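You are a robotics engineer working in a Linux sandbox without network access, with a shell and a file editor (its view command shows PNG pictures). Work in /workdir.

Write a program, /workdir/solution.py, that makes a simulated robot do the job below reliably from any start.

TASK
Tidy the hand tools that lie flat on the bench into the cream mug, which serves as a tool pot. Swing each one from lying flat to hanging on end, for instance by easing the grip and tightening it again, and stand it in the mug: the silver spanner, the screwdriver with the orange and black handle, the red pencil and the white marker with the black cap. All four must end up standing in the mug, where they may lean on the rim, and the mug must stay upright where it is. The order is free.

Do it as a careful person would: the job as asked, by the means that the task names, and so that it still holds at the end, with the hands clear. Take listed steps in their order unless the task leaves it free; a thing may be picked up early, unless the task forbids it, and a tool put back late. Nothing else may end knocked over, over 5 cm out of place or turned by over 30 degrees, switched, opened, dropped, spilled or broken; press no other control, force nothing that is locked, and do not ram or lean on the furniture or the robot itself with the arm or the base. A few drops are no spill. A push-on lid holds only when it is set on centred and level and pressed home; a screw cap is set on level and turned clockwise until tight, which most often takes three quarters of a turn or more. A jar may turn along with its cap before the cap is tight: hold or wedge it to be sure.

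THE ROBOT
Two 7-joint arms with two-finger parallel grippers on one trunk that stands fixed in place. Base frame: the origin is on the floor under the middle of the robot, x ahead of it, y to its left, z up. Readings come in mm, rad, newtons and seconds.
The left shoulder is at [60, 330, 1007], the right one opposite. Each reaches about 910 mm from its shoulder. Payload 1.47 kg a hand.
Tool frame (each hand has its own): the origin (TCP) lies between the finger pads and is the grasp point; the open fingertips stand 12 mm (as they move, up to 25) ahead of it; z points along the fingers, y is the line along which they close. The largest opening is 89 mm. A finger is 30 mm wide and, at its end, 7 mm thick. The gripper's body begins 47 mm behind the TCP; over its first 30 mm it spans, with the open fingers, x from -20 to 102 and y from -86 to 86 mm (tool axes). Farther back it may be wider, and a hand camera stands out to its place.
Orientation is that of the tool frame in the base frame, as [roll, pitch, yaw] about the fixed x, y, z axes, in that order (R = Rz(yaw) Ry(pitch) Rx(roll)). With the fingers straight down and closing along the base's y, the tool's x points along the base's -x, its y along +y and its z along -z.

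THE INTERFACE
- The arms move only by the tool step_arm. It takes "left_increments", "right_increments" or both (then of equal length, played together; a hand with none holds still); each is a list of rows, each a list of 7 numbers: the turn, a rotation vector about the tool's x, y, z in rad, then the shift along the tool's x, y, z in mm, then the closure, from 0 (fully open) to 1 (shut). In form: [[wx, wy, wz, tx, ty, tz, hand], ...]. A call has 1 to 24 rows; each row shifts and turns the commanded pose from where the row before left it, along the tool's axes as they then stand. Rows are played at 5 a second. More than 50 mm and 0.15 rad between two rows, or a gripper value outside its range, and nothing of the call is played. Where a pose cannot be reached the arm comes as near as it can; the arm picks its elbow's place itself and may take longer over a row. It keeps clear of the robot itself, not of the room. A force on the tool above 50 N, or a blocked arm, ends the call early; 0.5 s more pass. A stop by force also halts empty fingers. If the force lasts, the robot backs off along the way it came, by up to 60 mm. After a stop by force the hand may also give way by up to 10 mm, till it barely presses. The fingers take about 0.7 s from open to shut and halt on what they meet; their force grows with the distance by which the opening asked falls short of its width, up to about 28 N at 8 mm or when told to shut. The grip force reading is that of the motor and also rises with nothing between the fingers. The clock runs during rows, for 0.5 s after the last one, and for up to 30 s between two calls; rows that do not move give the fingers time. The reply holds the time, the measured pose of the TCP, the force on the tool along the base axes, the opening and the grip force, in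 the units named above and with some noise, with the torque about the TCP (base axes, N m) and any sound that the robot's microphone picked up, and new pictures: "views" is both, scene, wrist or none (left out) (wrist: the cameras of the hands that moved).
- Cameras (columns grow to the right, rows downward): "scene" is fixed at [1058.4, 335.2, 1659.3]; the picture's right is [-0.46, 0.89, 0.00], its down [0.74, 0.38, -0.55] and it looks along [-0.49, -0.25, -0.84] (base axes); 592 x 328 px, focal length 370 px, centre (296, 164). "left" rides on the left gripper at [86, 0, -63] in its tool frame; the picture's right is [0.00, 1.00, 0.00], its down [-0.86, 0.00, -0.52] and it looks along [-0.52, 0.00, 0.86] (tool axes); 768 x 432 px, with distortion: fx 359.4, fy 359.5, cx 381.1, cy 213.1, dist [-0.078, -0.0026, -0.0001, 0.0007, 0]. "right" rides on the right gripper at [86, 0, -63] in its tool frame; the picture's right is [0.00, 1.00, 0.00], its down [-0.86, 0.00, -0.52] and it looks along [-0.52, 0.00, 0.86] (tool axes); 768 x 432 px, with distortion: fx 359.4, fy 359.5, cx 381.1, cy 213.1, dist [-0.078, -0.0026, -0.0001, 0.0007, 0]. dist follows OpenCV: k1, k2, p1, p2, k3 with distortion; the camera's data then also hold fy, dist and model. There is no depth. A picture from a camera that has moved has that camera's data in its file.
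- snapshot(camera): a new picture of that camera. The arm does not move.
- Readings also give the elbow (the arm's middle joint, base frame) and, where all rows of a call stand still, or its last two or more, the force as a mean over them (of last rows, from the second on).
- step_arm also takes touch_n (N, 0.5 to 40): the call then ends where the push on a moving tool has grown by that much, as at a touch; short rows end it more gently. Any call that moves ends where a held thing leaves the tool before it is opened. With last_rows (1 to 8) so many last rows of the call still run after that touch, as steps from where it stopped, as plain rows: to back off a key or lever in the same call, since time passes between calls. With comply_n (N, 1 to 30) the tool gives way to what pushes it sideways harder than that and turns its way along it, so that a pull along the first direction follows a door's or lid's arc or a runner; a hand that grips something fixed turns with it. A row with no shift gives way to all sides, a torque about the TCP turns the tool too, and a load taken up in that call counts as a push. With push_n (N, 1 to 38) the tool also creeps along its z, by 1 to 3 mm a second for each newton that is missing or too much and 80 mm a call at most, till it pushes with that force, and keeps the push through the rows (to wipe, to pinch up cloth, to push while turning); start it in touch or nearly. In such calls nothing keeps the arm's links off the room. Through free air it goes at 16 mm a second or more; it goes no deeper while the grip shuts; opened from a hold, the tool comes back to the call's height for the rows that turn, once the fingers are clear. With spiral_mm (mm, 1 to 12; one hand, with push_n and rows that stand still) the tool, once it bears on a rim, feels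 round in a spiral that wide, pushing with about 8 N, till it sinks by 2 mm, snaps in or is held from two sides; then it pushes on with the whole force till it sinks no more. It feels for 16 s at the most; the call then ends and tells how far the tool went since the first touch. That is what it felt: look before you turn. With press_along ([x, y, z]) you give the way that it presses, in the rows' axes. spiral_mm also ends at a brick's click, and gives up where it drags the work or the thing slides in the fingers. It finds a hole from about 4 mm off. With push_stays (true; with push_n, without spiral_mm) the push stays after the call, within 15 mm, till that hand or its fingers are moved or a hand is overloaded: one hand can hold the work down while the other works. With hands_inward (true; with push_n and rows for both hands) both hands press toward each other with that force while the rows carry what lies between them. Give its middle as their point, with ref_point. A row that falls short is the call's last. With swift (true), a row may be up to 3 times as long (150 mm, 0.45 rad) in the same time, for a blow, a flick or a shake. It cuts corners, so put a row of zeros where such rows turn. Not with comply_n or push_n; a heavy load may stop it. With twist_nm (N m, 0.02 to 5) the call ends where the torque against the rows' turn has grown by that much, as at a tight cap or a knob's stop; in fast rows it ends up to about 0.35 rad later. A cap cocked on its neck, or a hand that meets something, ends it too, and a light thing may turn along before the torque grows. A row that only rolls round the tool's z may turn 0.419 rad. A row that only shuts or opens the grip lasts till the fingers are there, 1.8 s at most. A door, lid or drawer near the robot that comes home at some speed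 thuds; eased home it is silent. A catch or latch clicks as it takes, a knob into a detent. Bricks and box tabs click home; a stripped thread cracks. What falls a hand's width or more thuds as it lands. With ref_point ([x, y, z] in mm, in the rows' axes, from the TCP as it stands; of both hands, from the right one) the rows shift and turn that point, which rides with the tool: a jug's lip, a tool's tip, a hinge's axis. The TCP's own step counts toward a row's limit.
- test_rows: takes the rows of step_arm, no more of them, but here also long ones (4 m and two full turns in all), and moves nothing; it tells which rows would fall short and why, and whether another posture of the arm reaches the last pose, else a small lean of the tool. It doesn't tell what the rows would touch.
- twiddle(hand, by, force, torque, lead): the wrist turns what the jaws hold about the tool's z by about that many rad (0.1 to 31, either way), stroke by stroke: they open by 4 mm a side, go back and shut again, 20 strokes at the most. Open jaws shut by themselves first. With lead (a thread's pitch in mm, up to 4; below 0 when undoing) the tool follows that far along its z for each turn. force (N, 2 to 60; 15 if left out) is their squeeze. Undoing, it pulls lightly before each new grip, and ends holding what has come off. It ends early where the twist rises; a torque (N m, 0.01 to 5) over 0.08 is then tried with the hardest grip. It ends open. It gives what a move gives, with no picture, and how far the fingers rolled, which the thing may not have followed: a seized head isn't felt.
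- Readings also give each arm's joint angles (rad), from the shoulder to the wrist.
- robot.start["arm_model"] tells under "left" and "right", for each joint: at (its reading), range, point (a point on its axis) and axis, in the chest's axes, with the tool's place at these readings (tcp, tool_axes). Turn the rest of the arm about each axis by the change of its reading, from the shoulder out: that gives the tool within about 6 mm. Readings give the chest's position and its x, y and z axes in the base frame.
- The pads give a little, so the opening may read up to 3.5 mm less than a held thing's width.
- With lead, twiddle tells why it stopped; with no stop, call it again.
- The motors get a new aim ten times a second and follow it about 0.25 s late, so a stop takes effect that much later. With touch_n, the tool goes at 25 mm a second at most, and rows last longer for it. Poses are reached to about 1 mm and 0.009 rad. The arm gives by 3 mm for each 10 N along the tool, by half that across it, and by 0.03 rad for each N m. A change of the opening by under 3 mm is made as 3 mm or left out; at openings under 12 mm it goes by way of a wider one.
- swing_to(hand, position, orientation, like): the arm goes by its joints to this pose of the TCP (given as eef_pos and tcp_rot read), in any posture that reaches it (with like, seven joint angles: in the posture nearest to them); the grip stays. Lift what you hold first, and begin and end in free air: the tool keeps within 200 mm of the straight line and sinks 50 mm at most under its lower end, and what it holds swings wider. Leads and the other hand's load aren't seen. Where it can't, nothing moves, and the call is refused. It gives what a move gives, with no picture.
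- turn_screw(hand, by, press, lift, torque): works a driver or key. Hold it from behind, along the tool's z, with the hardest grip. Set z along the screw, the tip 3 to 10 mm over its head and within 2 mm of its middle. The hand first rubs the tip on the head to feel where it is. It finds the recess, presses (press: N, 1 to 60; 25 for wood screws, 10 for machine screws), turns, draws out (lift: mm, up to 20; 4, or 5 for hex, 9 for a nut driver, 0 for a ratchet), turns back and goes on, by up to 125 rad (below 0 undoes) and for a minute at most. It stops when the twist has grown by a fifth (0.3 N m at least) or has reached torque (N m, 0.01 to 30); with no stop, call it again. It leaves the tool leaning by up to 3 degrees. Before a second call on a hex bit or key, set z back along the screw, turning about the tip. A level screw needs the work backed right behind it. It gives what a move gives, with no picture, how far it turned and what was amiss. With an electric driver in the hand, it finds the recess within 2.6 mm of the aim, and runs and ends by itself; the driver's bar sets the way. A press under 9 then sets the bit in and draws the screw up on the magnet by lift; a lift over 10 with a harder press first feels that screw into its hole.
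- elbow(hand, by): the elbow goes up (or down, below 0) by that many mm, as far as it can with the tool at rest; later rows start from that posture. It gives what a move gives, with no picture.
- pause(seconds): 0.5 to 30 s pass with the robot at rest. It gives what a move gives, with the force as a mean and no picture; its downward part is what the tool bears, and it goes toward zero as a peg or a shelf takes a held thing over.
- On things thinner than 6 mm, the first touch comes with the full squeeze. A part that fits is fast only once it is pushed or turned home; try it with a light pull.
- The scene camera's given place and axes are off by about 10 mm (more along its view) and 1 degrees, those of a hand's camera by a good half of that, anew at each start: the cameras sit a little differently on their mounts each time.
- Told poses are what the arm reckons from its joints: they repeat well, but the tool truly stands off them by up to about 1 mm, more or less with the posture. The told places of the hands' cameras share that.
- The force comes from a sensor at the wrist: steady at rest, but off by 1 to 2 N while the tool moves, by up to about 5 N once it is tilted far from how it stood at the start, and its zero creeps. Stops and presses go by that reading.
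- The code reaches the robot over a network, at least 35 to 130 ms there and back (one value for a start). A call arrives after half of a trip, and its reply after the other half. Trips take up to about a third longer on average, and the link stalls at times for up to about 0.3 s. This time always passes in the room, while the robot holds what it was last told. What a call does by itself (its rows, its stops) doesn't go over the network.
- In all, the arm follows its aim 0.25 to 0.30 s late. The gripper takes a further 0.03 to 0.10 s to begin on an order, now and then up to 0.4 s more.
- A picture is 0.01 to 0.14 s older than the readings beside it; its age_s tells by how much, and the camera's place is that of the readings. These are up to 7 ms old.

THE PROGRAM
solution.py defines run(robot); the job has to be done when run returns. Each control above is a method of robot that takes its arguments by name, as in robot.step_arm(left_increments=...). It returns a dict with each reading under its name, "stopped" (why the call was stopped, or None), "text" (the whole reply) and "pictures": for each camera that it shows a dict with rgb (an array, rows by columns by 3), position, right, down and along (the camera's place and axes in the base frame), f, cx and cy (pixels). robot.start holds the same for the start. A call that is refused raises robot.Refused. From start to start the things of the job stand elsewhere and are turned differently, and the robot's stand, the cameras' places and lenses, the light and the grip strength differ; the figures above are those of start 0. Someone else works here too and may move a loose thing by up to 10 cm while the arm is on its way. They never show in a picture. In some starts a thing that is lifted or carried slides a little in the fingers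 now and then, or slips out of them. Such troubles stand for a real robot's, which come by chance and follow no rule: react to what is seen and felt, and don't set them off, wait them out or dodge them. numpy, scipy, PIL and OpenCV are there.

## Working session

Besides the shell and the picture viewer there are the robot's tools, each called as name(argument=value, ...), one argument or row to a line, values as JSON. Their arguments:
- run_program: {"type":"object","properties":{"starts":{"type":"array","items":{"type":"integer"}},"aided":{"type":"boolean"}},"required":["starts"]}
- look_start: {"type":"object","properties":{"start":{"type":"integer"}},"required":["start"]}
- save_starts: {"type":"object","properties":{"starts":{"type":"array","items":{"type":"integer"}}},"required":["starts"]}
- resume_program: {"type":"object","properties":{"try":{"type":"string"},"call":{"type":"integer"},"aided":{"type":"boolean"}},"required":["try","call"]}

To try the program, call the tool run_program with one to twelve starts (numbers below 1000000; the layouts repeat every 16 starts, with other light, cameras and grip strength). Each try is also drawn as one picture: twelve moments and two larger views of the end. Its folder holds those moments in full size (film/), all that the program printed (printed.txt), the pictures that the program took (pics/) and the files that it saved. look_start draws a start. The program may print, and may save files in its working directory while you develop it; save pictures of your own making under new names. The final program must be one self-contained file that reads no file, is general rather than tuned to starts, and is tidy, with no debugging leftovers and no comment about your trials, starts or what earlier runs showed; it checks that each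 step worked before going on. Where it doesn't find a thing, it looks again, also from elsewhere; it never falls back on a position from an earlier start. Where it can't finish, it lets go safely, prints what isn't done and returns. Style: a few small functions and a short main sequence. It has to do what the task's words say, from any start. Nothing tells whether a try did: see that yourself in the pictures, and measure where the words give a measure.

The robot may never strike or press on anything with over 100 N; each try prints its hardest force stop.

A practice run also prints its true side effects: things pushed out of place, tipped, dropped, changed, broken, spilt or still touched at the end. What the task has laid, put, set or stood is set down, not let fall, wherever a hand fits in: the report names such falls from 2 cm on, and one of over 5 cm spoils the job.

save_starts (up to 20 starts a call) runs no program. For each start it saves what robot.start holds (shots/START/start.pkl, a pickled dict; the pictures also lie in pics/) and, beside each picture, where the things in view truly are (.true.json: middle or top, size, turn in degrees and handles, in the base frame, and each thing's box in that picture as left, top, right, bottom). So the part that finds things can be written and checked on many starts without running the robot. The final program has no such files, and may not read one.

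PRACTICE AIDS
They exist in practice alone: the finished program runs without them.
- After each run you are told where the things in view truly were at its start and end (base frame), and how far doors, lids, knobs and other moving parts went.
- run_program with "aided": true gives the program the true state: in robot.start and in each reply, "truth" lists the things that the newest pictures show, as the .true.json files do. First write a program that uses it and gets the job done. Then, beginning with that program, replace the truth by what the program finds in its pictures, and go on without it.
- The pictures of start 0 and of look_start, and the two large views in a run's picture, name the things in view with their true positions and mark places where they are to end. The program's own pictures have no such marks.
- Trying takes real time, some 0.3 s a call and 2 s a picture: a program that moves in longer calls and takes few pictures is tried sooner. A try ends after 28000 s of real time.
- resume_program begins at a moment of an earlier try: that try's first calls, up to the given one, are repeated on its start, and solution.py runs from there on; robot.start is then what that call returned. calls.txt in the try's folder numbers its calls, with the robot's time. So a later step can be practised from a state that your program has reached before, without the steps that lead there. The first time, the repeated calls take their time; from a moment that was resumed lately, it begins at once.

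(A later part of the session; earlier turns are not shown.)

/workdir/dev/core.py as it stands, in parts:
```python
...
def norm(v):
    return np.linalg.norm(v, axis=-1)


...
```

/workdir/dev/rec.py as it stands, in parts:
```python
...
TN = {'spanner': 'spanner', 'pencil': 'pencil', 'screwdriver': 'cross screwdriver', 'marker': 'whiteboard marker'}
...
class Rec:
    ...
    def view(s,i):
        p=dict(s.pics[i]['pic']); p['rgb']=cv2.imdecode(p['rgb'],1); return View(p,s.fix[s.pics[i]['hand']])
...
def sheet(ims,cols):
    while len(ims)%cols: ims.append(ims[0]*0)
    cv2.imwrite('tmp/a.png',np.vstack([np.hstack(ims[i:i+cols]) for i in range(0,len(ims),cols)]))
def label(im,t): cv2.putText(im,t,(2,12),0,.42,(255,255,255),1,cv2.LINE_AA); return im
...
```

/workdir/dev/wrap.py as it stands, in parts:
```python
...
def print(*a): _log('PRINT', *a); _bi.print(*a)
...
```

```bash
cd /workdir; grep -n 'spanner\|REFUSED\|SHORT' runs/009_start3/log.txt | cut -c1-175 | head -120
```

```text
29: 26   48.4 find_lying spanner [0, 1, 2, 3] 0.42 mid [406. 229. 754.] ax [-75. -66.   0.] err [-2.  -2.2  0. ] (1.1s)
30: 26   48.4 find_lying spanner [4, 5, 6, 7] 0.19 mid [ 495. -280.  754.] ax [100.   3.   0.] err [  86.8 -511.1    0. ] (1.1s)
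188:165  288.4 find_lying spanner [39] 0.69 mid [409. 231. 754.] ax [-75. -66.   0.] err [0.7 0.4 0. ] (0.3s)
201:176  308.4 find_held spanner [40, 41] 0.29 reach 123 pivot -2 depth 23 mid [470. 197. 957.] ax [ -0.   3. 100.] err [ 1.9 -2.4  3.7] (0.6s)
203:178  309.8 find_held spanner [40, 42] 0.28 reach 133 pivot 2 depth 22 mid [469. 175. 941.] ax [  1.  -6. 100.] err [ 0.7  1.6 -5.7] (0.5s)
205:180  311.4 find_held spanner [40, 43] 0.29 reach 129 pivot -1 depth 22 mid [470. 213. 958.] ax [ -1.   5. 100.] err [ 1.7 -1.2 -0.5] (0.5s)
207:182  312.7 find_held spanner [40, 44] 0.28 reach 132 pivot 2 depth 22 mid [469. 188. 948.] ax [  1.  -5. 100.] err [ 1.3  2.1 -5.2] (0.5s)
211:185  323.0 PRINT spanner: it is not seen to hang straight
224:201  349.9 find_lying spanner [45, 46, 47, 48] 0.55 mid [468. 361. 754.] ax [-22. -98.   0.] err [0.3 0.7 0. ] (1.1s)
229:205  357.2 find_lying spanner [49] 0.66 mid [468. 362. 754.] ax [-20. -98.   0.] err [0.2 1.7 0. ] (0.3s)
242:216  375.4 find_held spanner [50, 51] 0.29 reach 123 pivot -1 depth 23 mid [469. 197. 957.] ax [ -0.   2. 100.] err [ 1.4 -2.2  2.7] (0.5s)
244:218  376.8 find_held spanner [50, 52] 0.29 reach 129 pivot 2 depth 22 mid [469. 175. 945.] ax [  1.  -5. 100.] err [ 0.9  1.1 -4.5] (0.5s)
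246:220  378.4 find_held spanner [50, 53] 0.30 reach 124 pivot -1 depth 23 mid [469. 212. 960.] ax [ -1.   5. 100.] err [ 2.1 -2.7  2. ] (0.5s)
248:222  379.8 find_held spanner [50, 54] 0.27 reach 126 pivot 2 depth 21 mid [468. 190. 949.] ax [  1.  -5. 100.] err [ 1.   2.2 -1.8] (0.5s)
252:225  390.5 PRINT spanner: it is not seen to hang straight
265:241  417.3 find_lying spanner [55, 56, 57, 58] 0.53 mid [469. 355. 754.] ax [-23. -97.   0.] err [0.7 0.8 0. ] (1.3s)
270:245  424.8 find_lying spanner [59] 0.64 mid [469. 357. 754.] ax [-22. -98.   0.] err [0.9 2.7 0. ] (0.3s)
280:252  437.0 PRINT spanner: it slipped out of the fingers
293:268  460.5 find_lying spanner [60, 61, 62, 63] 0.44 mid [454. 259. 754.] ax [   1. -100.    0.] err [0.1 0.1 0. ] (1.1s)
298:272  467.5 find_lying spanner [64] 0.65 mid [453. 260. 754.] ax [   3. -100.    0.] err [-0.6  1.2  0. ] (0.3s)
306:277  475.2 PRINT spanner: it slipped out of the fingers
319:293  498.6 find_lying spanner [65, 66, 67, 68] 0.44 mid [449. 255. 754.] ax [  -2. -100.    0.] err [-0.1 -0.2  0. ] (1.1s)
324:297  505.9 find_lying spanner [69] 0.65 mid [448. 256. 754.] ax [  -0. -100.    0.] err [-0.7  1.3  0. ] (0.3s)
332:302  513.8 PRINT spanner: it slipped out of the fingers
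345:318  536.6 find_lying spanner [70, 71, 72, 73] 0.45 mid [446. 252. 754.] ax [  -1. -100.    0.] err [0.2 0.5 0. ] (1.1s)
350:322  544.0 find_lying spanner [74] 0.66 mid [446. 253. 754.] ax [   0. -100.    0.] err [-0.3  1.7  0. ] (0.3s)
358:327  551.7 PRINT spanner: it slipped out of the fingers
371:343  574.3 find_lying spanner [75, 76, 77, 78] 0.43 mid [443. 248. 754.] ax [   2. -100.    0.] err [-0.   0.4  0. ] (1.2s)
376:347  581.5 find_lying spanner [79] 0.65 mid [442. 250. 754.] ax [   3. -100.    0.] err [-0.8  1.7  0. ] (0.3s)
389:358  600.7 find_held spanner [80, 81] 0.29 reach 122 pivot -2 depth 23 mid [469. 197. 958.] ax [ -0.   3. 100.] err [ 1.3 -2.   3.8] (0.4s)
391:360  602.0 find_held spanner [80, 82] 0.29 reach 122 pivot 2 depth 22 mid [469. 175. 952.] ax [  1.  -6. 100.] err [0.9 0.6 2.7] (0.4s)
393:362  603.5 find_held spanner [80, 83] 0.31 reach 123 pivot -2 depth 23 mid [470. 214. 953.] ax [ -1.   6. 100.] err [ 1.3 -2.4  2.3] (0.5s)
395:364  604.8 find_held spanner [80, 84] 0.29 reach 123 pivot 2 depth 22 mid [468. 189. 952.] ax [  2.  -6. 100.] err [1.3 0.9 1.1] (0.5s)
399:367  615.4 PRINT spanner: it is not seen to hang straight
412:383  642.4 find_lying spanner [85, 86, 87, 88] 0.53 mid [472. 383. 754.] ax [-23. -97.   0.] err [0.4 0.7 0. ] (1.1s)
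417:387  650.0 find_lying spanner [89] 0.66 mid [472. 383. 754.] ax [-21. -98.   0.] err [0.2 1.4 0. ] (0.3s)
430:398  668.1 find_held spanner [90, 91] 0.29 reach 124 pivot -4 depth 22 mid [470. 197. 958.] ax [ -1.   6. 100.] err [ 1.1 -1.2  4.8] (0.5s)
432:400  669.6 find_held spanner [90, 92] 0.28 reach 123 pivot 0 depth 21 mid [468. 173. 952.] ax [  1.  -6. 100.] err [1.3 1.5 4.2] (0.5s)
434:402  671.1 find_held spanner [90, 93] 0.30 reach 125 pivot -3 depth 23 mid [471. 213. 952.] ax [ -1.   5. 100.] err [ 1.1 -1.9  3.2] (0.5s)
436:404  672.4 find_held spanner [90, 94] 0.28 reach 127 pivot -0 depth 21 mid [468. 189. 949.] ax [  1.  -5. 100.] err [ 1.   2.2 -1. ] (0.5s)
440:407  682.8 PRINT spanner: it is not seen to hang straight
453:423  709.7 find_lying spanner [95, 96, 97, 98] 0.55 mid [469. 358. 754.] ax [-23. -97.   0.] err [0.6 1.  0. ] (1.2s)
458:427  717.3 find_lying spanner [99] 0.66 mid [468. 359. 754.] ax [-20. -98.   0.] err [0.3 2.  0. ] (0.3s)
471:438  735.4 find_held spanner [100, 101] 0.28 reach 121 pivot -1 depth 24 mid [470. 197. 957.] ax [ -0.   2. 100.] err [ 1.5 -2.5  3.4] (0.5s)
473:440  736.8 find_held spanner [100, 102] 0.27 reach 124 pivot 0 depth 20 mid [468. 175. 950.] ax [  0.  -2. 100.] err [1.2 1.4 1.3] (0.5s)
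475:442  738.3 find_held spanner [100, 103] 0.31 reach 123 pivot -2 depth 23 mid [470. 212. 955.] ax [ -1.   3. 100.] err [ 1.1 -2.4  2.7] (0.5s)
477:444  739.7 find_held spanner [100, 104] 0.28 reach 134 pivot 2 depth 22 mid [469. 190. 941.] ax [  2.  -6. 100.] err [  0.5   2.4 -10.3] (0.5s)
481:447  750.0 PRINT spanner: it is not seen to hang straight
494:463  777.2 find_lying spanner [105, 106, 107, 108] 0.54 mid [467. 355. 754.] ax [-23. -97.   0.] err [-0.6 -0.1  0. ] (1.1s)
499:467  784.6 find_lying spanner [109] 0.65 mid [468. 356. 754.] ax [-22. -98.   0.] err [-0.1  1.3  0. ] (0.3s)
512:478  802.5 find_held spanner [110, 111] 0.30 reach 122 pivot -1 depth 24 mid [469. 197. 958.] ax [ -0.   2. 100.] err [ 2.2 -1.9  3.8] (0.5s)
514:480  803.9 find_held spanner [110, 112] 0.29 reach 121 pivot 2 depth 22 mid [469. 174. 952.] ax [  1.  -6. 100.] err [0.9 0.8 2.5] (0.5s)
516:482  805.4 find_held spanner [110, 113] 0.31 reach 123 pivot -2 depth 23 mid [469. 213. 953.] ax [ -1.   6. 100.] err [ 1.5 -2.   1.9] (0.5s)
518:484  806.8 find_held spanner [110, 114] 0.29 reach 123 pivot 3 depth 23 mid [469. 189. 952.] ax [  1.  -7. 100.] err [1.3 0.8 0.6] (0.5s)
522:487  817.2 PRINT spanner: it is not seen to hang straight
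535:503  844.1 find_lying spanner [115, 116, 117, 118] 0.53 mid [468. 355. 754.] ax [-23. -97.   0.] err [0.7 0.2 0. ] (1.3s)
540:507  852.2 find_lying spanner [119] 0.66 mid [468. 356. 754.] ax [-22. -98.   0.] err [0.8 1.5 0. ] (0.3s)
553:518  870.8 find_held spanner [120, 121] 0.16 reach 132 pivot -60 depth 21 mid [473. 172. 987.] ax [-16.  85.  50.] err [ 15.  -83.7  75.4] (0.5s)
555:520  872.1 find_held spanner [120, 122] 0.19 reach 173 pivot 16 depth 0 mid [461. 215. 909.] ax [  5. -27.  96.] err [  2.2 -13.3  -3.6] (0.5s)
557:522  873.7 find_held spanner [120, 123] 0.16 reach 134 pivot -64 depth 24 mid [475. 186. 992.] ax [-16.  88.  44.] err [ 16.  -86.8  79.3] (0.6s)
559:524  875.2 find_held spanner [120, 124] 0.18 reach 157 pivot -88 depth 21 mid [ 479.  138. 1009.] ax [-18.  98.   3.] err [  19.6 -103.8   96.3] (0.5s)
563:527  885.7 PRINT spanner: it is not seen to hang straight
576:543  912.3 find_lying spanner [125, 126, 127, 128] 0.15 mid [747. 210. 754.] ax [-79.  61.   0.] err [892.8 -44.6 750. ] (1.1s)
584:554  929.4 find_lying spanner [129, 130, 131, 132] 0.13 mid [722.  66. 754.] ax [-93. -36.   0.] err [ 868.3 -189.   750. ] (1.2s)
592:565  948.0 find_lying spanner [133, 134, 135, 136] 0.11 mid [747. 210. 754.] ax [-79.  61.   0.] err [893.4 -44.8 750. ] (1.2s)
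600:576  966.9 find_lying spanner [137, 138, 139, 140] 0.12 mid [ 722. -147.  754.] ax [  0. 100.   0.] err [ 867.8 -402.2  750. ] (1.1s)
608:587  984.0 find_lying spanner [141, 142, 143, 144] 0.19 mid [747. 210. 754.] ax [-79.  61.   0.] err [893.3 -44.7 750. ] (1.2s)
616:598 1001.2 find_lying spanner [145, 146, 147, 148] 0.09 mid [ 722. -121.  754.] ax [  -0. -100.    0.] err [ 867.8 -375.7  750. ] (1.1s)
617:598 1001.2 PRINT Not seen standing in the mug: spanner.
```

```bash
cd /workdir; awk '/plan_grasp left \(126/{f=1} f' runs/009_start12/log.txt | cut -c1-190 | head -24; echo; awk '/plan_grasp left \(147/{f=1} f' runs/009_start14/log.txt | grep -v '      ' | cut -c1-190 | head -60
```

```text
155  284.1 plan_grasp left (126, False, 0.0, False) [494.3 358.4 775. ] yaw -78 (0.1s)
156  287.6       step_ l [ 400  330 1099] w 25.6 q [-0.1 -0.9 -0.   2.5  0.2  1.  -0.4] elb 1239 F [-0. -0. -1.]  
157  291.2       step_ l [ 494  359 1011] w 25.6 q [ 0.2 -0.1 -0.2  2.1 -0.   1.2 -1.4] elb 1303 F [ 0. -1.  0.]  
158  292.9       step_ l [495 359 855] w 25.6 q [ 0.2  0.1 -0.2  2.3  0.   0.8 -1.5] elb 1297 F [-0. -0.  0.]  
159  292.9 find_lying spanner [36] 0.62 mid [487. 398. 754.] ax [ 20. -98.   0.] err [0.5 3.7 0. ] (0.3s)
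159  292.9 plan_grasp left (126, False, 0.0, False) [495.2 360.5 775. ] yaw -78 (0.1s)
160  294.4       step_ l [495 360 819] w 25.6 q [ 0.2  0.1 -0.2  2.4  0.1  0.7 -1.5] elb 1290 F [-0. -1.  0.]  
161  296.5       step_ l [496 360 785] w 25.6 q [ 0.2  0.2 -0.2  2.4  0.1  0.6 -1.5] elb 1281 F [-0. -0. -0.]  
162  298.8       step_ l [495 360 775] w 25.6 q [ 0.2  0.2 -0.2  2.4  0.1  0.5 -1.5] elb 1278 F [ 0. -0.  0.] STOP stopped in row 8 (left hand): the force on the tool changed  
163  299.8       step_ l [495 360 775] w 13.2 q [ 0.2  0.2 -0.2  2.4  0.1  0.5 -1.5] elb 1278 F [-0. -0.  0.]  
163  299.8 plan_carry [array([495., 360., 830.]), array([495., 360., 830.]), array([567., 329., 830.]), array([567., 329., 830.]), array([567., 329., 830.])] (0.0s)
164  302.5       step_ l [567 330 830] w 13.2 q [ 0.1  0.3 -0.1  2.1  0.1  0.8 -1.7] elb 1271 F [-0. -0. -1.]  
165  303.4       elbow l [567 330 830] w 13.2 q [ 0.1  0.3 -0.1  2.1  0.1  0.8 -1.7] elb 1271 F [-0. -0. -1.]  
166  307.0       step_ l [561 349 936] w 6.3 q [-0.6  0.5  0.   2.   1.4  1.7 -2.5] elb 1231 F [-0. -1. -2.]  
167  311.1       swing r [ 404   39 1024] w 88.8 q [ 0.8 -0.3  0.2  2.6 -2.1  0.8  2.5] elb 1303 F [-0.  2. -1.]  
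168  311.1 find_mug [37] 0.54 [601.8  46.8 750. ] err [0.8 0.1] (0.1s)
169  312.8       step_ l [565 233 992] w 6.3 q [-0.4  0.3  0.1  2.2  1.5  1.6 -2.5] elb 1271 F [ 0. -1. -2.]  
170  312.8 find_held spanner [37, 38] 0.18 reach 131 pivot -82 depth 31 mid [ 578.  188. 1016.] ax [-28.  95.  14.] err [ 17.1 -56.   80.5] (0.5s)
171  314.4       step_ l [566 201 990] w 6.3 q [-0.4  0.3  0.2  2.2  1.6  1.5 -2.5] elb 1273 F [-0. -1. -2.]  
172  314.4 find_held spanner [37, 39] 0.19 reach 126 pivot -95 depth 15 mid [ 576.  166. 1008.] ax [-28.  96.  -9.] err [ 12.8 -46.3  74.2] (0.5s)
173  316.5       step_ l [565 247 992] w 0.0 q [-0.4  0.3  0.1  2.2  1.5  1.6 -2.5] elb 1269 F [-0. -2. -1.] STOP stopped in row 2 (left hand): the held thing left the tool;  
173  316.5 PRINT spanner: it slipped out of the fingers
174  317.3       step_ l [560 265 992] w 0.0 q [-0.5  0.3  0.1  2.2  1.5  1.6 -2.5] elb 1269 F [ 0. -2. -1.] STOP stopped in row 1 (left hand): the held thing left the tool;  
174  317.3 SHORT left [ 551.  295. 1070.] [-73.  90.] by [  8. -30. -78.] 0.0

193  347.4 plan_grasp left (147, False, 0.0, False) [728.1 474.4 775. ] yaw 49 (0.1s)
197  356.0 find_lying pencil [46] 0.96 mid [690. 427. 754.] ax [65. 76.  0.] err [-0.3 -3.1  0. ] (0.3s)
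197  356.0 plan_grasp left (147, False, 0.0, False) [728.4 472.1 775. ] yaw 49 (0.1s)
201  363.8 plan_carry [array([729., 472., 830.]), array([729., 472., 830.]), array([627., 329., 830.]), array([627., 329., 830.]), array([627., 329., 830.])] (0.0s)
202  369.5 PRINT pencil: it slipped out of the fingers
218  393.1 find_lying pencil [47, 48, 49, 50] 0.68 mid [595. 374. 754.] ax [ 59. -81.   0.] err [-1.   1.7  0. ] (1.1s)
218  393.1 plan_grasp left (147, False, 0.0, False) [630.  325.6 775. ] yaw -53 (0.1s)
222  400.7 find_lying pencil [51] 0.96 mid [595. 373. 754.] ax [ 58. -81.   0.] err [-1.3  0.7  0. ] (0.3s)
222  400.7 plan_grasp left (147, False, 0.0, False) [629.4 324.4 775. ] yaw -54 (0.1s)
226  408.0 plan_carry [array([629., 325., 830.]), array([629., 325., 830.]), array([627., 329., 830.]), array([627., 329., 830.]), array([627., 329., 830.])] (0.0s)
231  420.2 find_mug [52] 0.64 [659.4  69.7 750. ] err [0.5 0.4] (0.1s)
232  422.0 PRINT pencil: it slipped out of the fingers
248  450.3 find_lying pencil [53, 54, 55, 56] 0.76 mid [619. 123. 754.] ax [-12. -99.   0.] err [1.1 0.2 0. ] (1.1s)
248  450.3 plan_grasp left (147, True, 0.0, False) [626.1 182.3 775. ] yaw 83 (0.1s)
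252  458.2 find_lying pencil [57] 0.64 mid [620. 123. 754.] ax [-13. -99.   0.] err [1.5 0.3 0. ] (0.3s)
252  458.2 plan_grasp left (147, True, 0.0, False) [627.1 182.3 775. ] yaw 82 (0.1s)
256  464.8 plan_carry [array([627., 183., 830.]), array([627., 183., 830.]), array([627., 330., 830.]), array([627., 330., 830.]), array([627., 330., 830.])] (0.0s)
262  482.7 find_mug [58] 0.65 [659.5  69.5 750. ] err [0.5 0.3] (0.1s)
264  485.0 find_held pencil [58, 59] 0.59 reach 148 pivot 1 depth 27 mid [632. 230. 952.] ax [  -1.    2. -100.] err [ 1.8 -4.9  0.2] (0.5s)
264  485.0 plan_slot [-24.  10.   0.] swerve 0.0 (2.0s)
266  489.6 find_held pencil [58, 60] 0.54 reach 148 pivot 1 depth 22 mid [635.  80. 948.] ax [  -0.    1. -100.] err [-0.1 -1.5 -0.7] (0.5s)
266  489.6 find_mug [60] 0.61 [659.5  69.7 750. ] err [0.6 0.5] (0.1s)
268  497.5 lower True foot [-0.7 -0.6  0. ] (8.1s)
282  517.5 find_mug [61, 62, 63] 0.54 [659.7  69.4 750. ] err [0.7 0.1] (0.3s)
282  517.5 find_handle -80 true -80.0 (0.0s)
282  517.5 find_standing marker [61, 62, 63] 0.46 mid [678.  77. 837.] ax [  2.  -4. 100.] err [-0.3  0.6  3.2] (0.5s)
282  517.5 find_standing screwdriver [61, 62, 63] 0.31 mid [654.  57. 860.] ax [  2.  -4. 100.] err [-1.7 -2.5  1.6] (0.7s)
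282  517.5 find_standing pencil [61, 62, 63] 0.56 mid [637.  50. 836.] ax [  0.  43. -91.] err [ 0.1 -2.4  1.2] (0.6s)
282  517.5 plan_grasp left (126, False, 0.0, False) [545.6 358.8 775. ] yaw 104 (0.1s)
286  527.0 find_lying spanner [64] 0.16 mid [457. 318. 754.] ax [-50.  86.   0.] err [201.9 165.8 718. ] (0.3s)
288  529.2 find_lying spanner [65] 0.30 mid [878. 542. 754.] ax [-100.    3.    0.] err [623.  389.5 718. ] (0.3s)
288  529.2 PRINT spanner: it is not where it was seen
304  556.2 find_lying spanner [66, 67, 68, 69] 0.13 mid [915. 300. 754.] ax [-81.  59.   0.] err [659.7 147.9 718. ] (1.2s)
315  573.6 find_lying spanner [70, 71, 72, 73] 0.13 mid [874. -15. 754.] ax [  -2. -100.    0.] err [ 618.9 -167.3  718. ] (1.3s)
326  592.5 find_lying spanner [74, 75, 76, 77] 0.16 mid [842. 763. 754.] ax [-100.   -4.    0.] err [587.2 610.6 718. ] (1.4s)
337  610.1 find_lying spanner [78, 79, 80, 81] 0.11 mid [874. -26. 754.] ax [ -3. 100.   0.] err [ 619.4 -178.2  718. ] (1.2s)
348  629.8 find_lying spanner [82, 83, 84, 85] 0.14 mid [898. 311. 754.] ax [-79.  61.   0.] err [642.8 159.  718. ] (1.1s)
359  647.3 find_lying spanner [86, 87, 88, 89] 0.11 mid [873. -18. 754.] ax [  -1. -100.    0.] err [ 618.2 -170.2  718. ] (1.2s)
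370  665.1 find_lying spanner [90, 91, 92, 93] 0.13 mid [898. 311. 754.] ax [-80.  60.   0.] err [642.7 159.4 718. ] (1.2s)
381  685.0 find_lying spanner [94, 95, 96, 97] 0.13 mid [874. -19. 754.] ax [  -2. -100.    0.] err [ 619.4 -171.1  718. ] (1.2s)
392  703.1 find_lying spanner [98, 99, 100, 101] 0.14 mid [843. 762. 754.] ax [-100.   -3.    0.] err [588.1 610.2 719. ] (1.3s)
403  721.3 find_lying spanner [102, 103, 104, 105] 0.12 mid [874. -38. 754.] ax [ -2. 100.   0.] err [ 619.3 -189.8  719. ] (1.3s)
414  739.5 find_lying spanner [106, 107, 108, 109] 0.15 mid [898. 311. 754.] ax [-79.  61.   0.] err [641.7 158.9 719. ] (1.3s)
425  757.1 find_lying spanner [110, 111, 112, 113] 0.11 mid [873. -18. 754.] ax [  -2. -100.    0.] err [ 617.  -171.3  719. ] (1.2s)
425  757.1 PRINT Not seen standing in the mug: spanner.
```

```bash
cd /workdir; cat > dev/tr.py <<'E'
from rec import *
R=Rec('runs/'+sys.argv[1]); last={}
for i,p in enumerate(R.pics):
    for t in p['truth'] or []:
        if t['name'] in list(TN.values())+['mug']:
            c=np.array(t['centre'])
            if t['name'] not in last or norm(c-last[t['name']][0])>3: print('pic',i,'call',p['n'],t['name'],c,t.get('yaw'),'| last seen pic',last.get(t['name'],(0,None))[1])
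            last[t['name']]=c,i
E
python3 dev/tr.py 009_start14 | grep -v 'marker'; awk '/plan_grasp left \(147/{f=1} f' runs/009_start14/log.txt | cut -c1-190 | head -24; awk '/plan_grasp left \(126/{f=1} f' runs/009_start12/log.txt | cut -c1-190 | sed -n 22,32p; sed -n 265,310p runs/009_start3/log.txt | cut -c1-170 | grep -v ' [lr] .*w 88'
```

```text
pic 0 call 5 spanner [556. 321. 754.] -76.0 | last seen pic None
pic 0 call 5 mug [662.  52. 797.] -80.0 | last seen pic None
pic 0 call 5 cross screwdriver [ 590. -150.  765.] -90.0 | last seen pic None
pic 0 call 5 pencil [690. 430. 754.] -131.0 | last seen pic None
pic 16 call 77 cross screwdriver [ 622. -240.  766.] 105.0 | last seen pic 15
pic 21 call 102 cross screwdriver [ 616. -232.  763.] 106.0 | last seen pic 20
pic 26 call 127 cross screwdriver [ 674. -199.  758.] 125.0 | last seen pic 25
pic 31 call 149 cross screwdriver [ 623. -229.  852.] 89.0 | last seen pic 30
pic 32 call 151 cross screwdriver [ 628. -112.  885.] 86.0 | last seen pic 31
pic 33 call 153 cross screwdriver [632. -60. 972.] 113.0 | last seen pic 32
pic 34 call 155 cross screwdriver [652.  63. 966.] 96.0 | last seen pic 33
pic 35 call 163 cross screwdriver [655.  60. 858.] 87.0 | last seen pic 34
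pic 47 call 209 spanner [255. 152.  36.] 46.0 | last seen pic 46
pic 47 call 209 pencil [596. 372. 754.] 126.0 | last seen pic 46
pic 52 call 231 pencil [627. 328. 899.] 163.0 | last seen pic 51
pic 53 call 239 pencil [618. 123. 754.] 83.0 | last seen pic 52
pic 58 call 262 pencil [627. 330. 896.] -86.0 | last seen pic 57
pic 59 call 264 pencil [630. 235. 952.] -83.0 | last seen pic 58
pic 60 call 266 pencil [635.  81. 949.] -82.0 | last seen pic 59
pic 61 call 274 pencil [637.  52. 835.] -90.0 | last seen pic 60
193  347.4 plan_grasp left (147, False, 0.0, False) [728.1 474.4 775. ] yaw 49 (0.1s)
194  350.4       step_ l [ 400  330 1100] w 21.6 q [-0.1 -0.9 -0.   2.5  0.2  1.  -0.4] elb 1239 F [ 0. -0.  0.]  
195  354.2       step_ l [ 698  466 1011] w 21.6 q [-0.3  0.7  0.1  0.9 -0.   1.5  0.7] elb 1195 F [ 0. -0.  0.]  
196  356.0       step_ l [728 476 854] w 21.6 q [-0.2  0.9  0.1  1.1 -0.1  1.2  0.7] elb 1150 F [ 0.  0. -1.]  
197  356.0 find_lying pencil [46] 0.96 mid [690. 427. 754.] ax [65. 76.  0.] err [-0.3 -3.1  0. ] (0.3s)
197  356.0 plan_grasp left (147, False, 0.0, False) [728.4 472.1 775. ] yaw 49 (0.1s)
198  357.4       step_ l [728 471 821] w 21.6 q [-0.2  0.9  0.1  1.1 -0.   1.1  0.7] elb 1144 F [ 0. -0. -0.]  
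199  359.7       step_ l [729 473 785] w 21.6 q [-0.2  1.   0.1  1.1 -0.1  1.1  0.7] elb 1131 F [ 0. -0.  0.]  
200  361.8       step_ l [729 472 775] w 21.6 q [-0.2  1.   0.1  1.1 -0.1  1.   0.7] elb 1126 F [ 0. -0.  1.] STOP stopped in row 8 (left hand): the force on the tool changed  
201  363.8       step_ l [729 472 775] w 7.7 q [-0.2  1.   0.1  1.1 -0.   1.   0.7] elb 1126 F [-0. -0.  2.]  
201  363.8 plan_carry [array([729., 472., 830.]), array([729., 472., 830.]), array([627., 329., 830.]), array([627., 329., 830.]), array([627., 329., 830.])] (0.0s)
202  369.5       step_ l [626 330 829] w 0.0 q [-0.4  0.5  0.4  1.8 -0.3  0.9 -0.8] elb 1239 F [ 0. -0.  0.] STOP stopped in row 24 (left hand): the held thing left the tool; 
202  369.5 PRINT pencil: it slipped out of the fingers
203  371.8       step_ l [ 625  330 1070] w 0.0 q [-0.4  0.3  0.5  1.3 -0.2  1.5 -0.9] elb 1267 F [ 0. -0.  0.]  
204  374.0       swing l [ 400  330 1100] w 0.0 q [-0.1 -0.9 -0.   2.5  0.2  1.  -0.4] elb 1237 F [0. 0. 0.]  
205  375.4       step_ l [ 400  330 1100] w 88.7 q [-0.1 -0.9 -0.   2.5  0.2  1.  -0.4] elb 1238 F [ 0. -0.  0.]  
206  376.2       swing r [ 401 -330 1100] w 88.4 q [-0.1 -0.9 -0.   2.5  0.2  1.  -0.4] elb 1237 F [ 0. -0. -0.]  
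207  377.0       step_ r [ 401 -330 1100] w 88.4 q [-0.1 -0.9 -0.   2.5  0.2  1.  -0.4] elb 1237 F [ 0. -0. -0.]  
208  380.4       step_ l [ 626  296 1023] w 88.7 q [-0.4  0.4  0.7  1.5 -0.5  1.4  1.8] elb 1266 F [ 0. -0.  0.]  
210  383.5       step_ l [ 549  260 1061] w 88.7 q [-0.2 -0.4  0.4  2.4  0.1  0.4  0.1] elb 1296 F [-0. -0.  0.]  
212  386.6       step_ l [ 553  300 1006] w 88.7 q [ 0.3  0.  -0.4  2.   0.6  1.2 -1.8] elb 1297 F [ 0. -0.  0.]  
214  389.1       step_ l [ 589  176 1010] w 88.7 q [ 0.4  0.  -0.1  2.   0.   0.8 -0.1] elb 1300 F [ 1. -1.  0.]  
216  390.4       step_ l [ 573  182 1070] w 88.7 q [ 0.4 -0.1 -0.1  2.   0.   0.9 -0.1] elb 1302 F [-0. -0. -0.]  
217  392.2       swing l [ 400  330 1100] w 88.7 q [-0.1 -0.9 -0.   2.5  0.2  1.  -0.4] elb 1238 F [0. 0. 0.]  
173  316.5 PRINT spanner: it slipped out of the fingers
174  317.3       step_ l [560 265 992] w 0.0 q [-0.5  0.3  0.1  2.2  1.5  1.6 -2.5] elb 1269 F [ 0. -2. -1.] STOP stopped in row 1 (left hand): the held thing left the tool;  
174  317.3 SHORT left [ 551.  295. 1070.] [-73.  90.] by [  8. -30. -78.] 0.0
175  320.4       swing l [ 400  330 1100] w 0.0 q [-0.1 -0.9 -0.   2.5  0.2  1.  -0.4] elb 1239 F [-0. -0. -0.]  
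176  321.8       step_ l [ 400  330 1100] w 88.8 q [-0.1 -0.9 -0.   2.5  0.2  1.  -0.4] elb 1238 F [-0. -0. -0.]  
177  326.0       swing r [ 400 -330 1100] w 88.8 q [-0.1 -0.9 -0.   2.5  0.2  1.  -0.4] elb 1237 F [ 0.  0. -0.]  
178  326.8       step_ r [ 400 -330 1100] w 88.8 q [-0.1 -0.9 -0.   2.5  0.2  1.  -0.4] elb 1237 F [ 0.  0. -0.]  
179  330.4       step_ l [ 626  297 1022] w 88.8 q [-0.4  0.4  0.7  1.5 -0.5  1.4  1.8] elb 1265 F [-0.  0.  0.]  
181  333.6       step_ l [ 548  260 1062] w 88.8 q [-0.2 -0.4  0.3  2.5  0.1  0.4  0.1] elb 1296 F [-1. -0.  0.]  
183  337.0       step_ l [ 554  300 1007] w 88.8 q [ 0.3  0.  -0.5  2.   0.6  1.2 -1.8] elb 1298 F [-0. -1. -0.]  
185  339.7       step_ l [ 587  176 1009] w 88.8 q [ 0.4  0.  -0.2  2.   0.   0.8 -0.1] elb 1300 F [-0. -0. -0.]  
241  417.3 find_lying spanner [55, 56, 57, 58] 0.53 mid [469. 355. 754.] ax [-23. -97.   0.] err [0.7 0.8 0. ] (1.3s)
241  417.3 plan_grasp left (126, False, 0.0, False) [459.9 317.9 775. ] yaw -103 (0.1s)
242  419.8       step_ l [ 400  330 1100] w 25.5 q [-0.1 -0.9 -0.   2.5  0.2  1.  -0.4] elb 1239 F [-1.  1. -0.]  
243  423.2       step_ l [ 460  318 1010] w 25.5 q [ 0.3 -0.3 -0.3  2.2 -0.1  1.2 -1.7] elb 1303 F [ 0.  0. -0.]  
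244  424.8       step_ l [460 319 855] w 25.5 q [ 0.3 -0.1 -0.3  2.5 -0.   0.7 -1.8] elb 1302 F [ 0.  0. -0.]  
245  424.8 find_lying spanner [59] 0.64 mid [469. 357. 754.] ax [-22. -98.   0.] err [0.9 2.7 0. ] (0.3s)
245  424.8 plan_grasp left (126, False, 0.0, False) [460.6 319.6 775. ] yaw -102 (0.1s)
246  426.3       step_ l [461 320 820] w 25.5 q [ 0.3  0.  -0.3  2.5  0.   0.6 -1.8] elb 1297 F [-0.  0. -0.]  
247  428.5       step_ l [461 320 785] w 25.5 q [ 0.3  0.1 -0.3  2.5  0.1  0.5 -1.8] elb 1291 F [-0.  0. -0.]  
248  430.5       step_ l [460 320 775] w 25.5 q [ 0.3  0.2 -0.3  2.5  0.1  0.5 -1.8] elb 1289 F [-0.  0.  0.] STOP stopped in row 7 (left hand): the force on the tool cha
249  431.5       step_ l [460 320 775] w 13.3 q [ 0.3  0.2 -0.3  2.5  0.1  0.5 -1.8] elb 1289 F [-0.  0.  1.]  
249  431.5 plan_carry [array([460., 320., 830.]), array([460., 320., 830.]), array([461., 319., 830.]), array([461., 319., 830.]), array([461., 319., 830.])] (0.0s)
250  433.3       step_ l [462 319 830] w 13.3 q [ 0.3  0.  -0.3  2.5  0.   0.7 -1.8] elb 1299 F [-0.  0. -1.]  
251  434.2       elbow l [461 319 829] w 13.3 q [ 0.3  0.  -0.3  2.5  0.   0.7 -1.8] elb 1299 F [-0.  0. -1.]  
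252  437.0       step_ l [459 329 926] w 0.0 q [-0.1  0.2 -0.5  2.2  1.1  1.7 -2.6] elb 1280 F [ 0.  2. -2.] STOP stopped in row 11 (left hand): the held thing left the t
252  437.0 PRINT spanner: it slipped out of the fingers
253  438.8       step_ l [ 455  375 1070] w 0.0 q [-0.1  0.1 -0.5  2.   1.   1.9 -2.3] elb 1296 F [-1.  2. -2.]  
254  441.6       swing l [ 400  330 1100] w 0.0 q [-0.1 -0.9 -0.   2.5  0.2  1.  -0.4] elb 1238 F [-1.  1. -0.]  
268  460.5 find_lying spanner [60, 61, 62, 63] 0.44 mid [454. 259. 754.] ax [   1. -100.    0.] err [0.1 0.1 0. ] (1.1s)
268  460.5 plan_grasp left (126, False, 0.0, False) [454.4 221.1 775. ] yaw -89 (0.1s)
269  462.9       step_ l [ 400  330 1100] w 25.5 q [-0.1 -0.9 -0.   2.5  0.2  1.  -0.4] elb 1238 F [-1.  1. -1.]  
270  465.9       step_ l [ 455  221 1010] w 25.5 q [ 0.3 -0.2 -0.   2.2 -0.   1.2 -1.3] elb 1304 F [ 0.  0. -0.]  
271  467.5       step_ l [454 222 856] w 25.5 q [ 0.3 -0.  -0.   2.4 -0.   0.7 -1.3] elb 1302 F [0. 0. 0.]  
272  467.5 find_lying spanner [64] 0.65 mid [453. 260. 754.] ax [   3. -100.    0.] err [-0.6  1.2  0. ] (0.3s)
272  467.5 plan_grasp left (126, False, 0.0, False) [454.4 222.2 775. ] yaw -88 (0.1s)
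273  468.9       step_ l [455 222 819] w 25.5 q [ 0.3  0.1 -0.   2.4  0.   0.6 -1.3] elb 1297 F [-0.  0. -0.]  
274  470.9       step_ l [455 222 785] w 25.5 q [ 0.3  0.1 -0.   2.5  0.   0.5 -1.3] elb 1288 F [-0.  0. -0.]  
275  472.9       step_ l [455 222 776] w 25.5 q [ 0.3  0.2 -0.   2.5  0.   0.5 -1.3] elb 1287 F [-0. -0.  0.] STOP stopped in row 7 (left hand): the force on the tool cha
276  473.9       step_ l [455 222 776] w 13.3 q [ 0.3  0.2 -0.   2.5  0.   0.5 -1.3] elb 1287 F [-0. -0.  1.]  
276  473.9 plan_carry [array([455., 222., 830.]), array([455., 222., 830.]), array([461., 319., 830.]), array([461., 319., 830.]), array([461., 319., 830.])] (0.0s)
277  475.2       step_ l [455 247 829] w 0.0 q [ 0.3  0.  -0.1  2.5  0.   0.6 -1.3] elb 1299 F [ 0.  0. -0.] STOP stopped in row 4 (left hand): the held thing left the to
277  475.2 PRINT spanner: it slipped out of the fingers
278  477.4       step_ l [ 455  246 1071] w 0.0 q [ 0.3 -0.3 -0.1  2.  -0.   1.4 -1.3] elb 1304 F [ 0. -0. -0.]  
279  479.2       swing l [ 400  330 1100] w 0.0 q [-0.1 -0.9 -0.   2.5  0.2  1.  -0.5] elb 1238 F [-1.  1. -0.]  
```

```bash
cd /workdir; cat > dev/pics.py <<'E'
from rec import *
ims=[]
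for a in sys.argv[1:]:
    run,ids=a.split(':'); R=Rec('runs/'+run)
    for i in ids.split(','): ims.append(label(R.view(int(i)).picture['rgb'][...,::-1].copy(),'%s #%s'%(run,i)))
sheet(ims,2 if len(ims)<5 else 3)
E
python3 dev/pics.py 009_start12:37,38,39 009_start3:41,42,121
```

```text
(no output)
```

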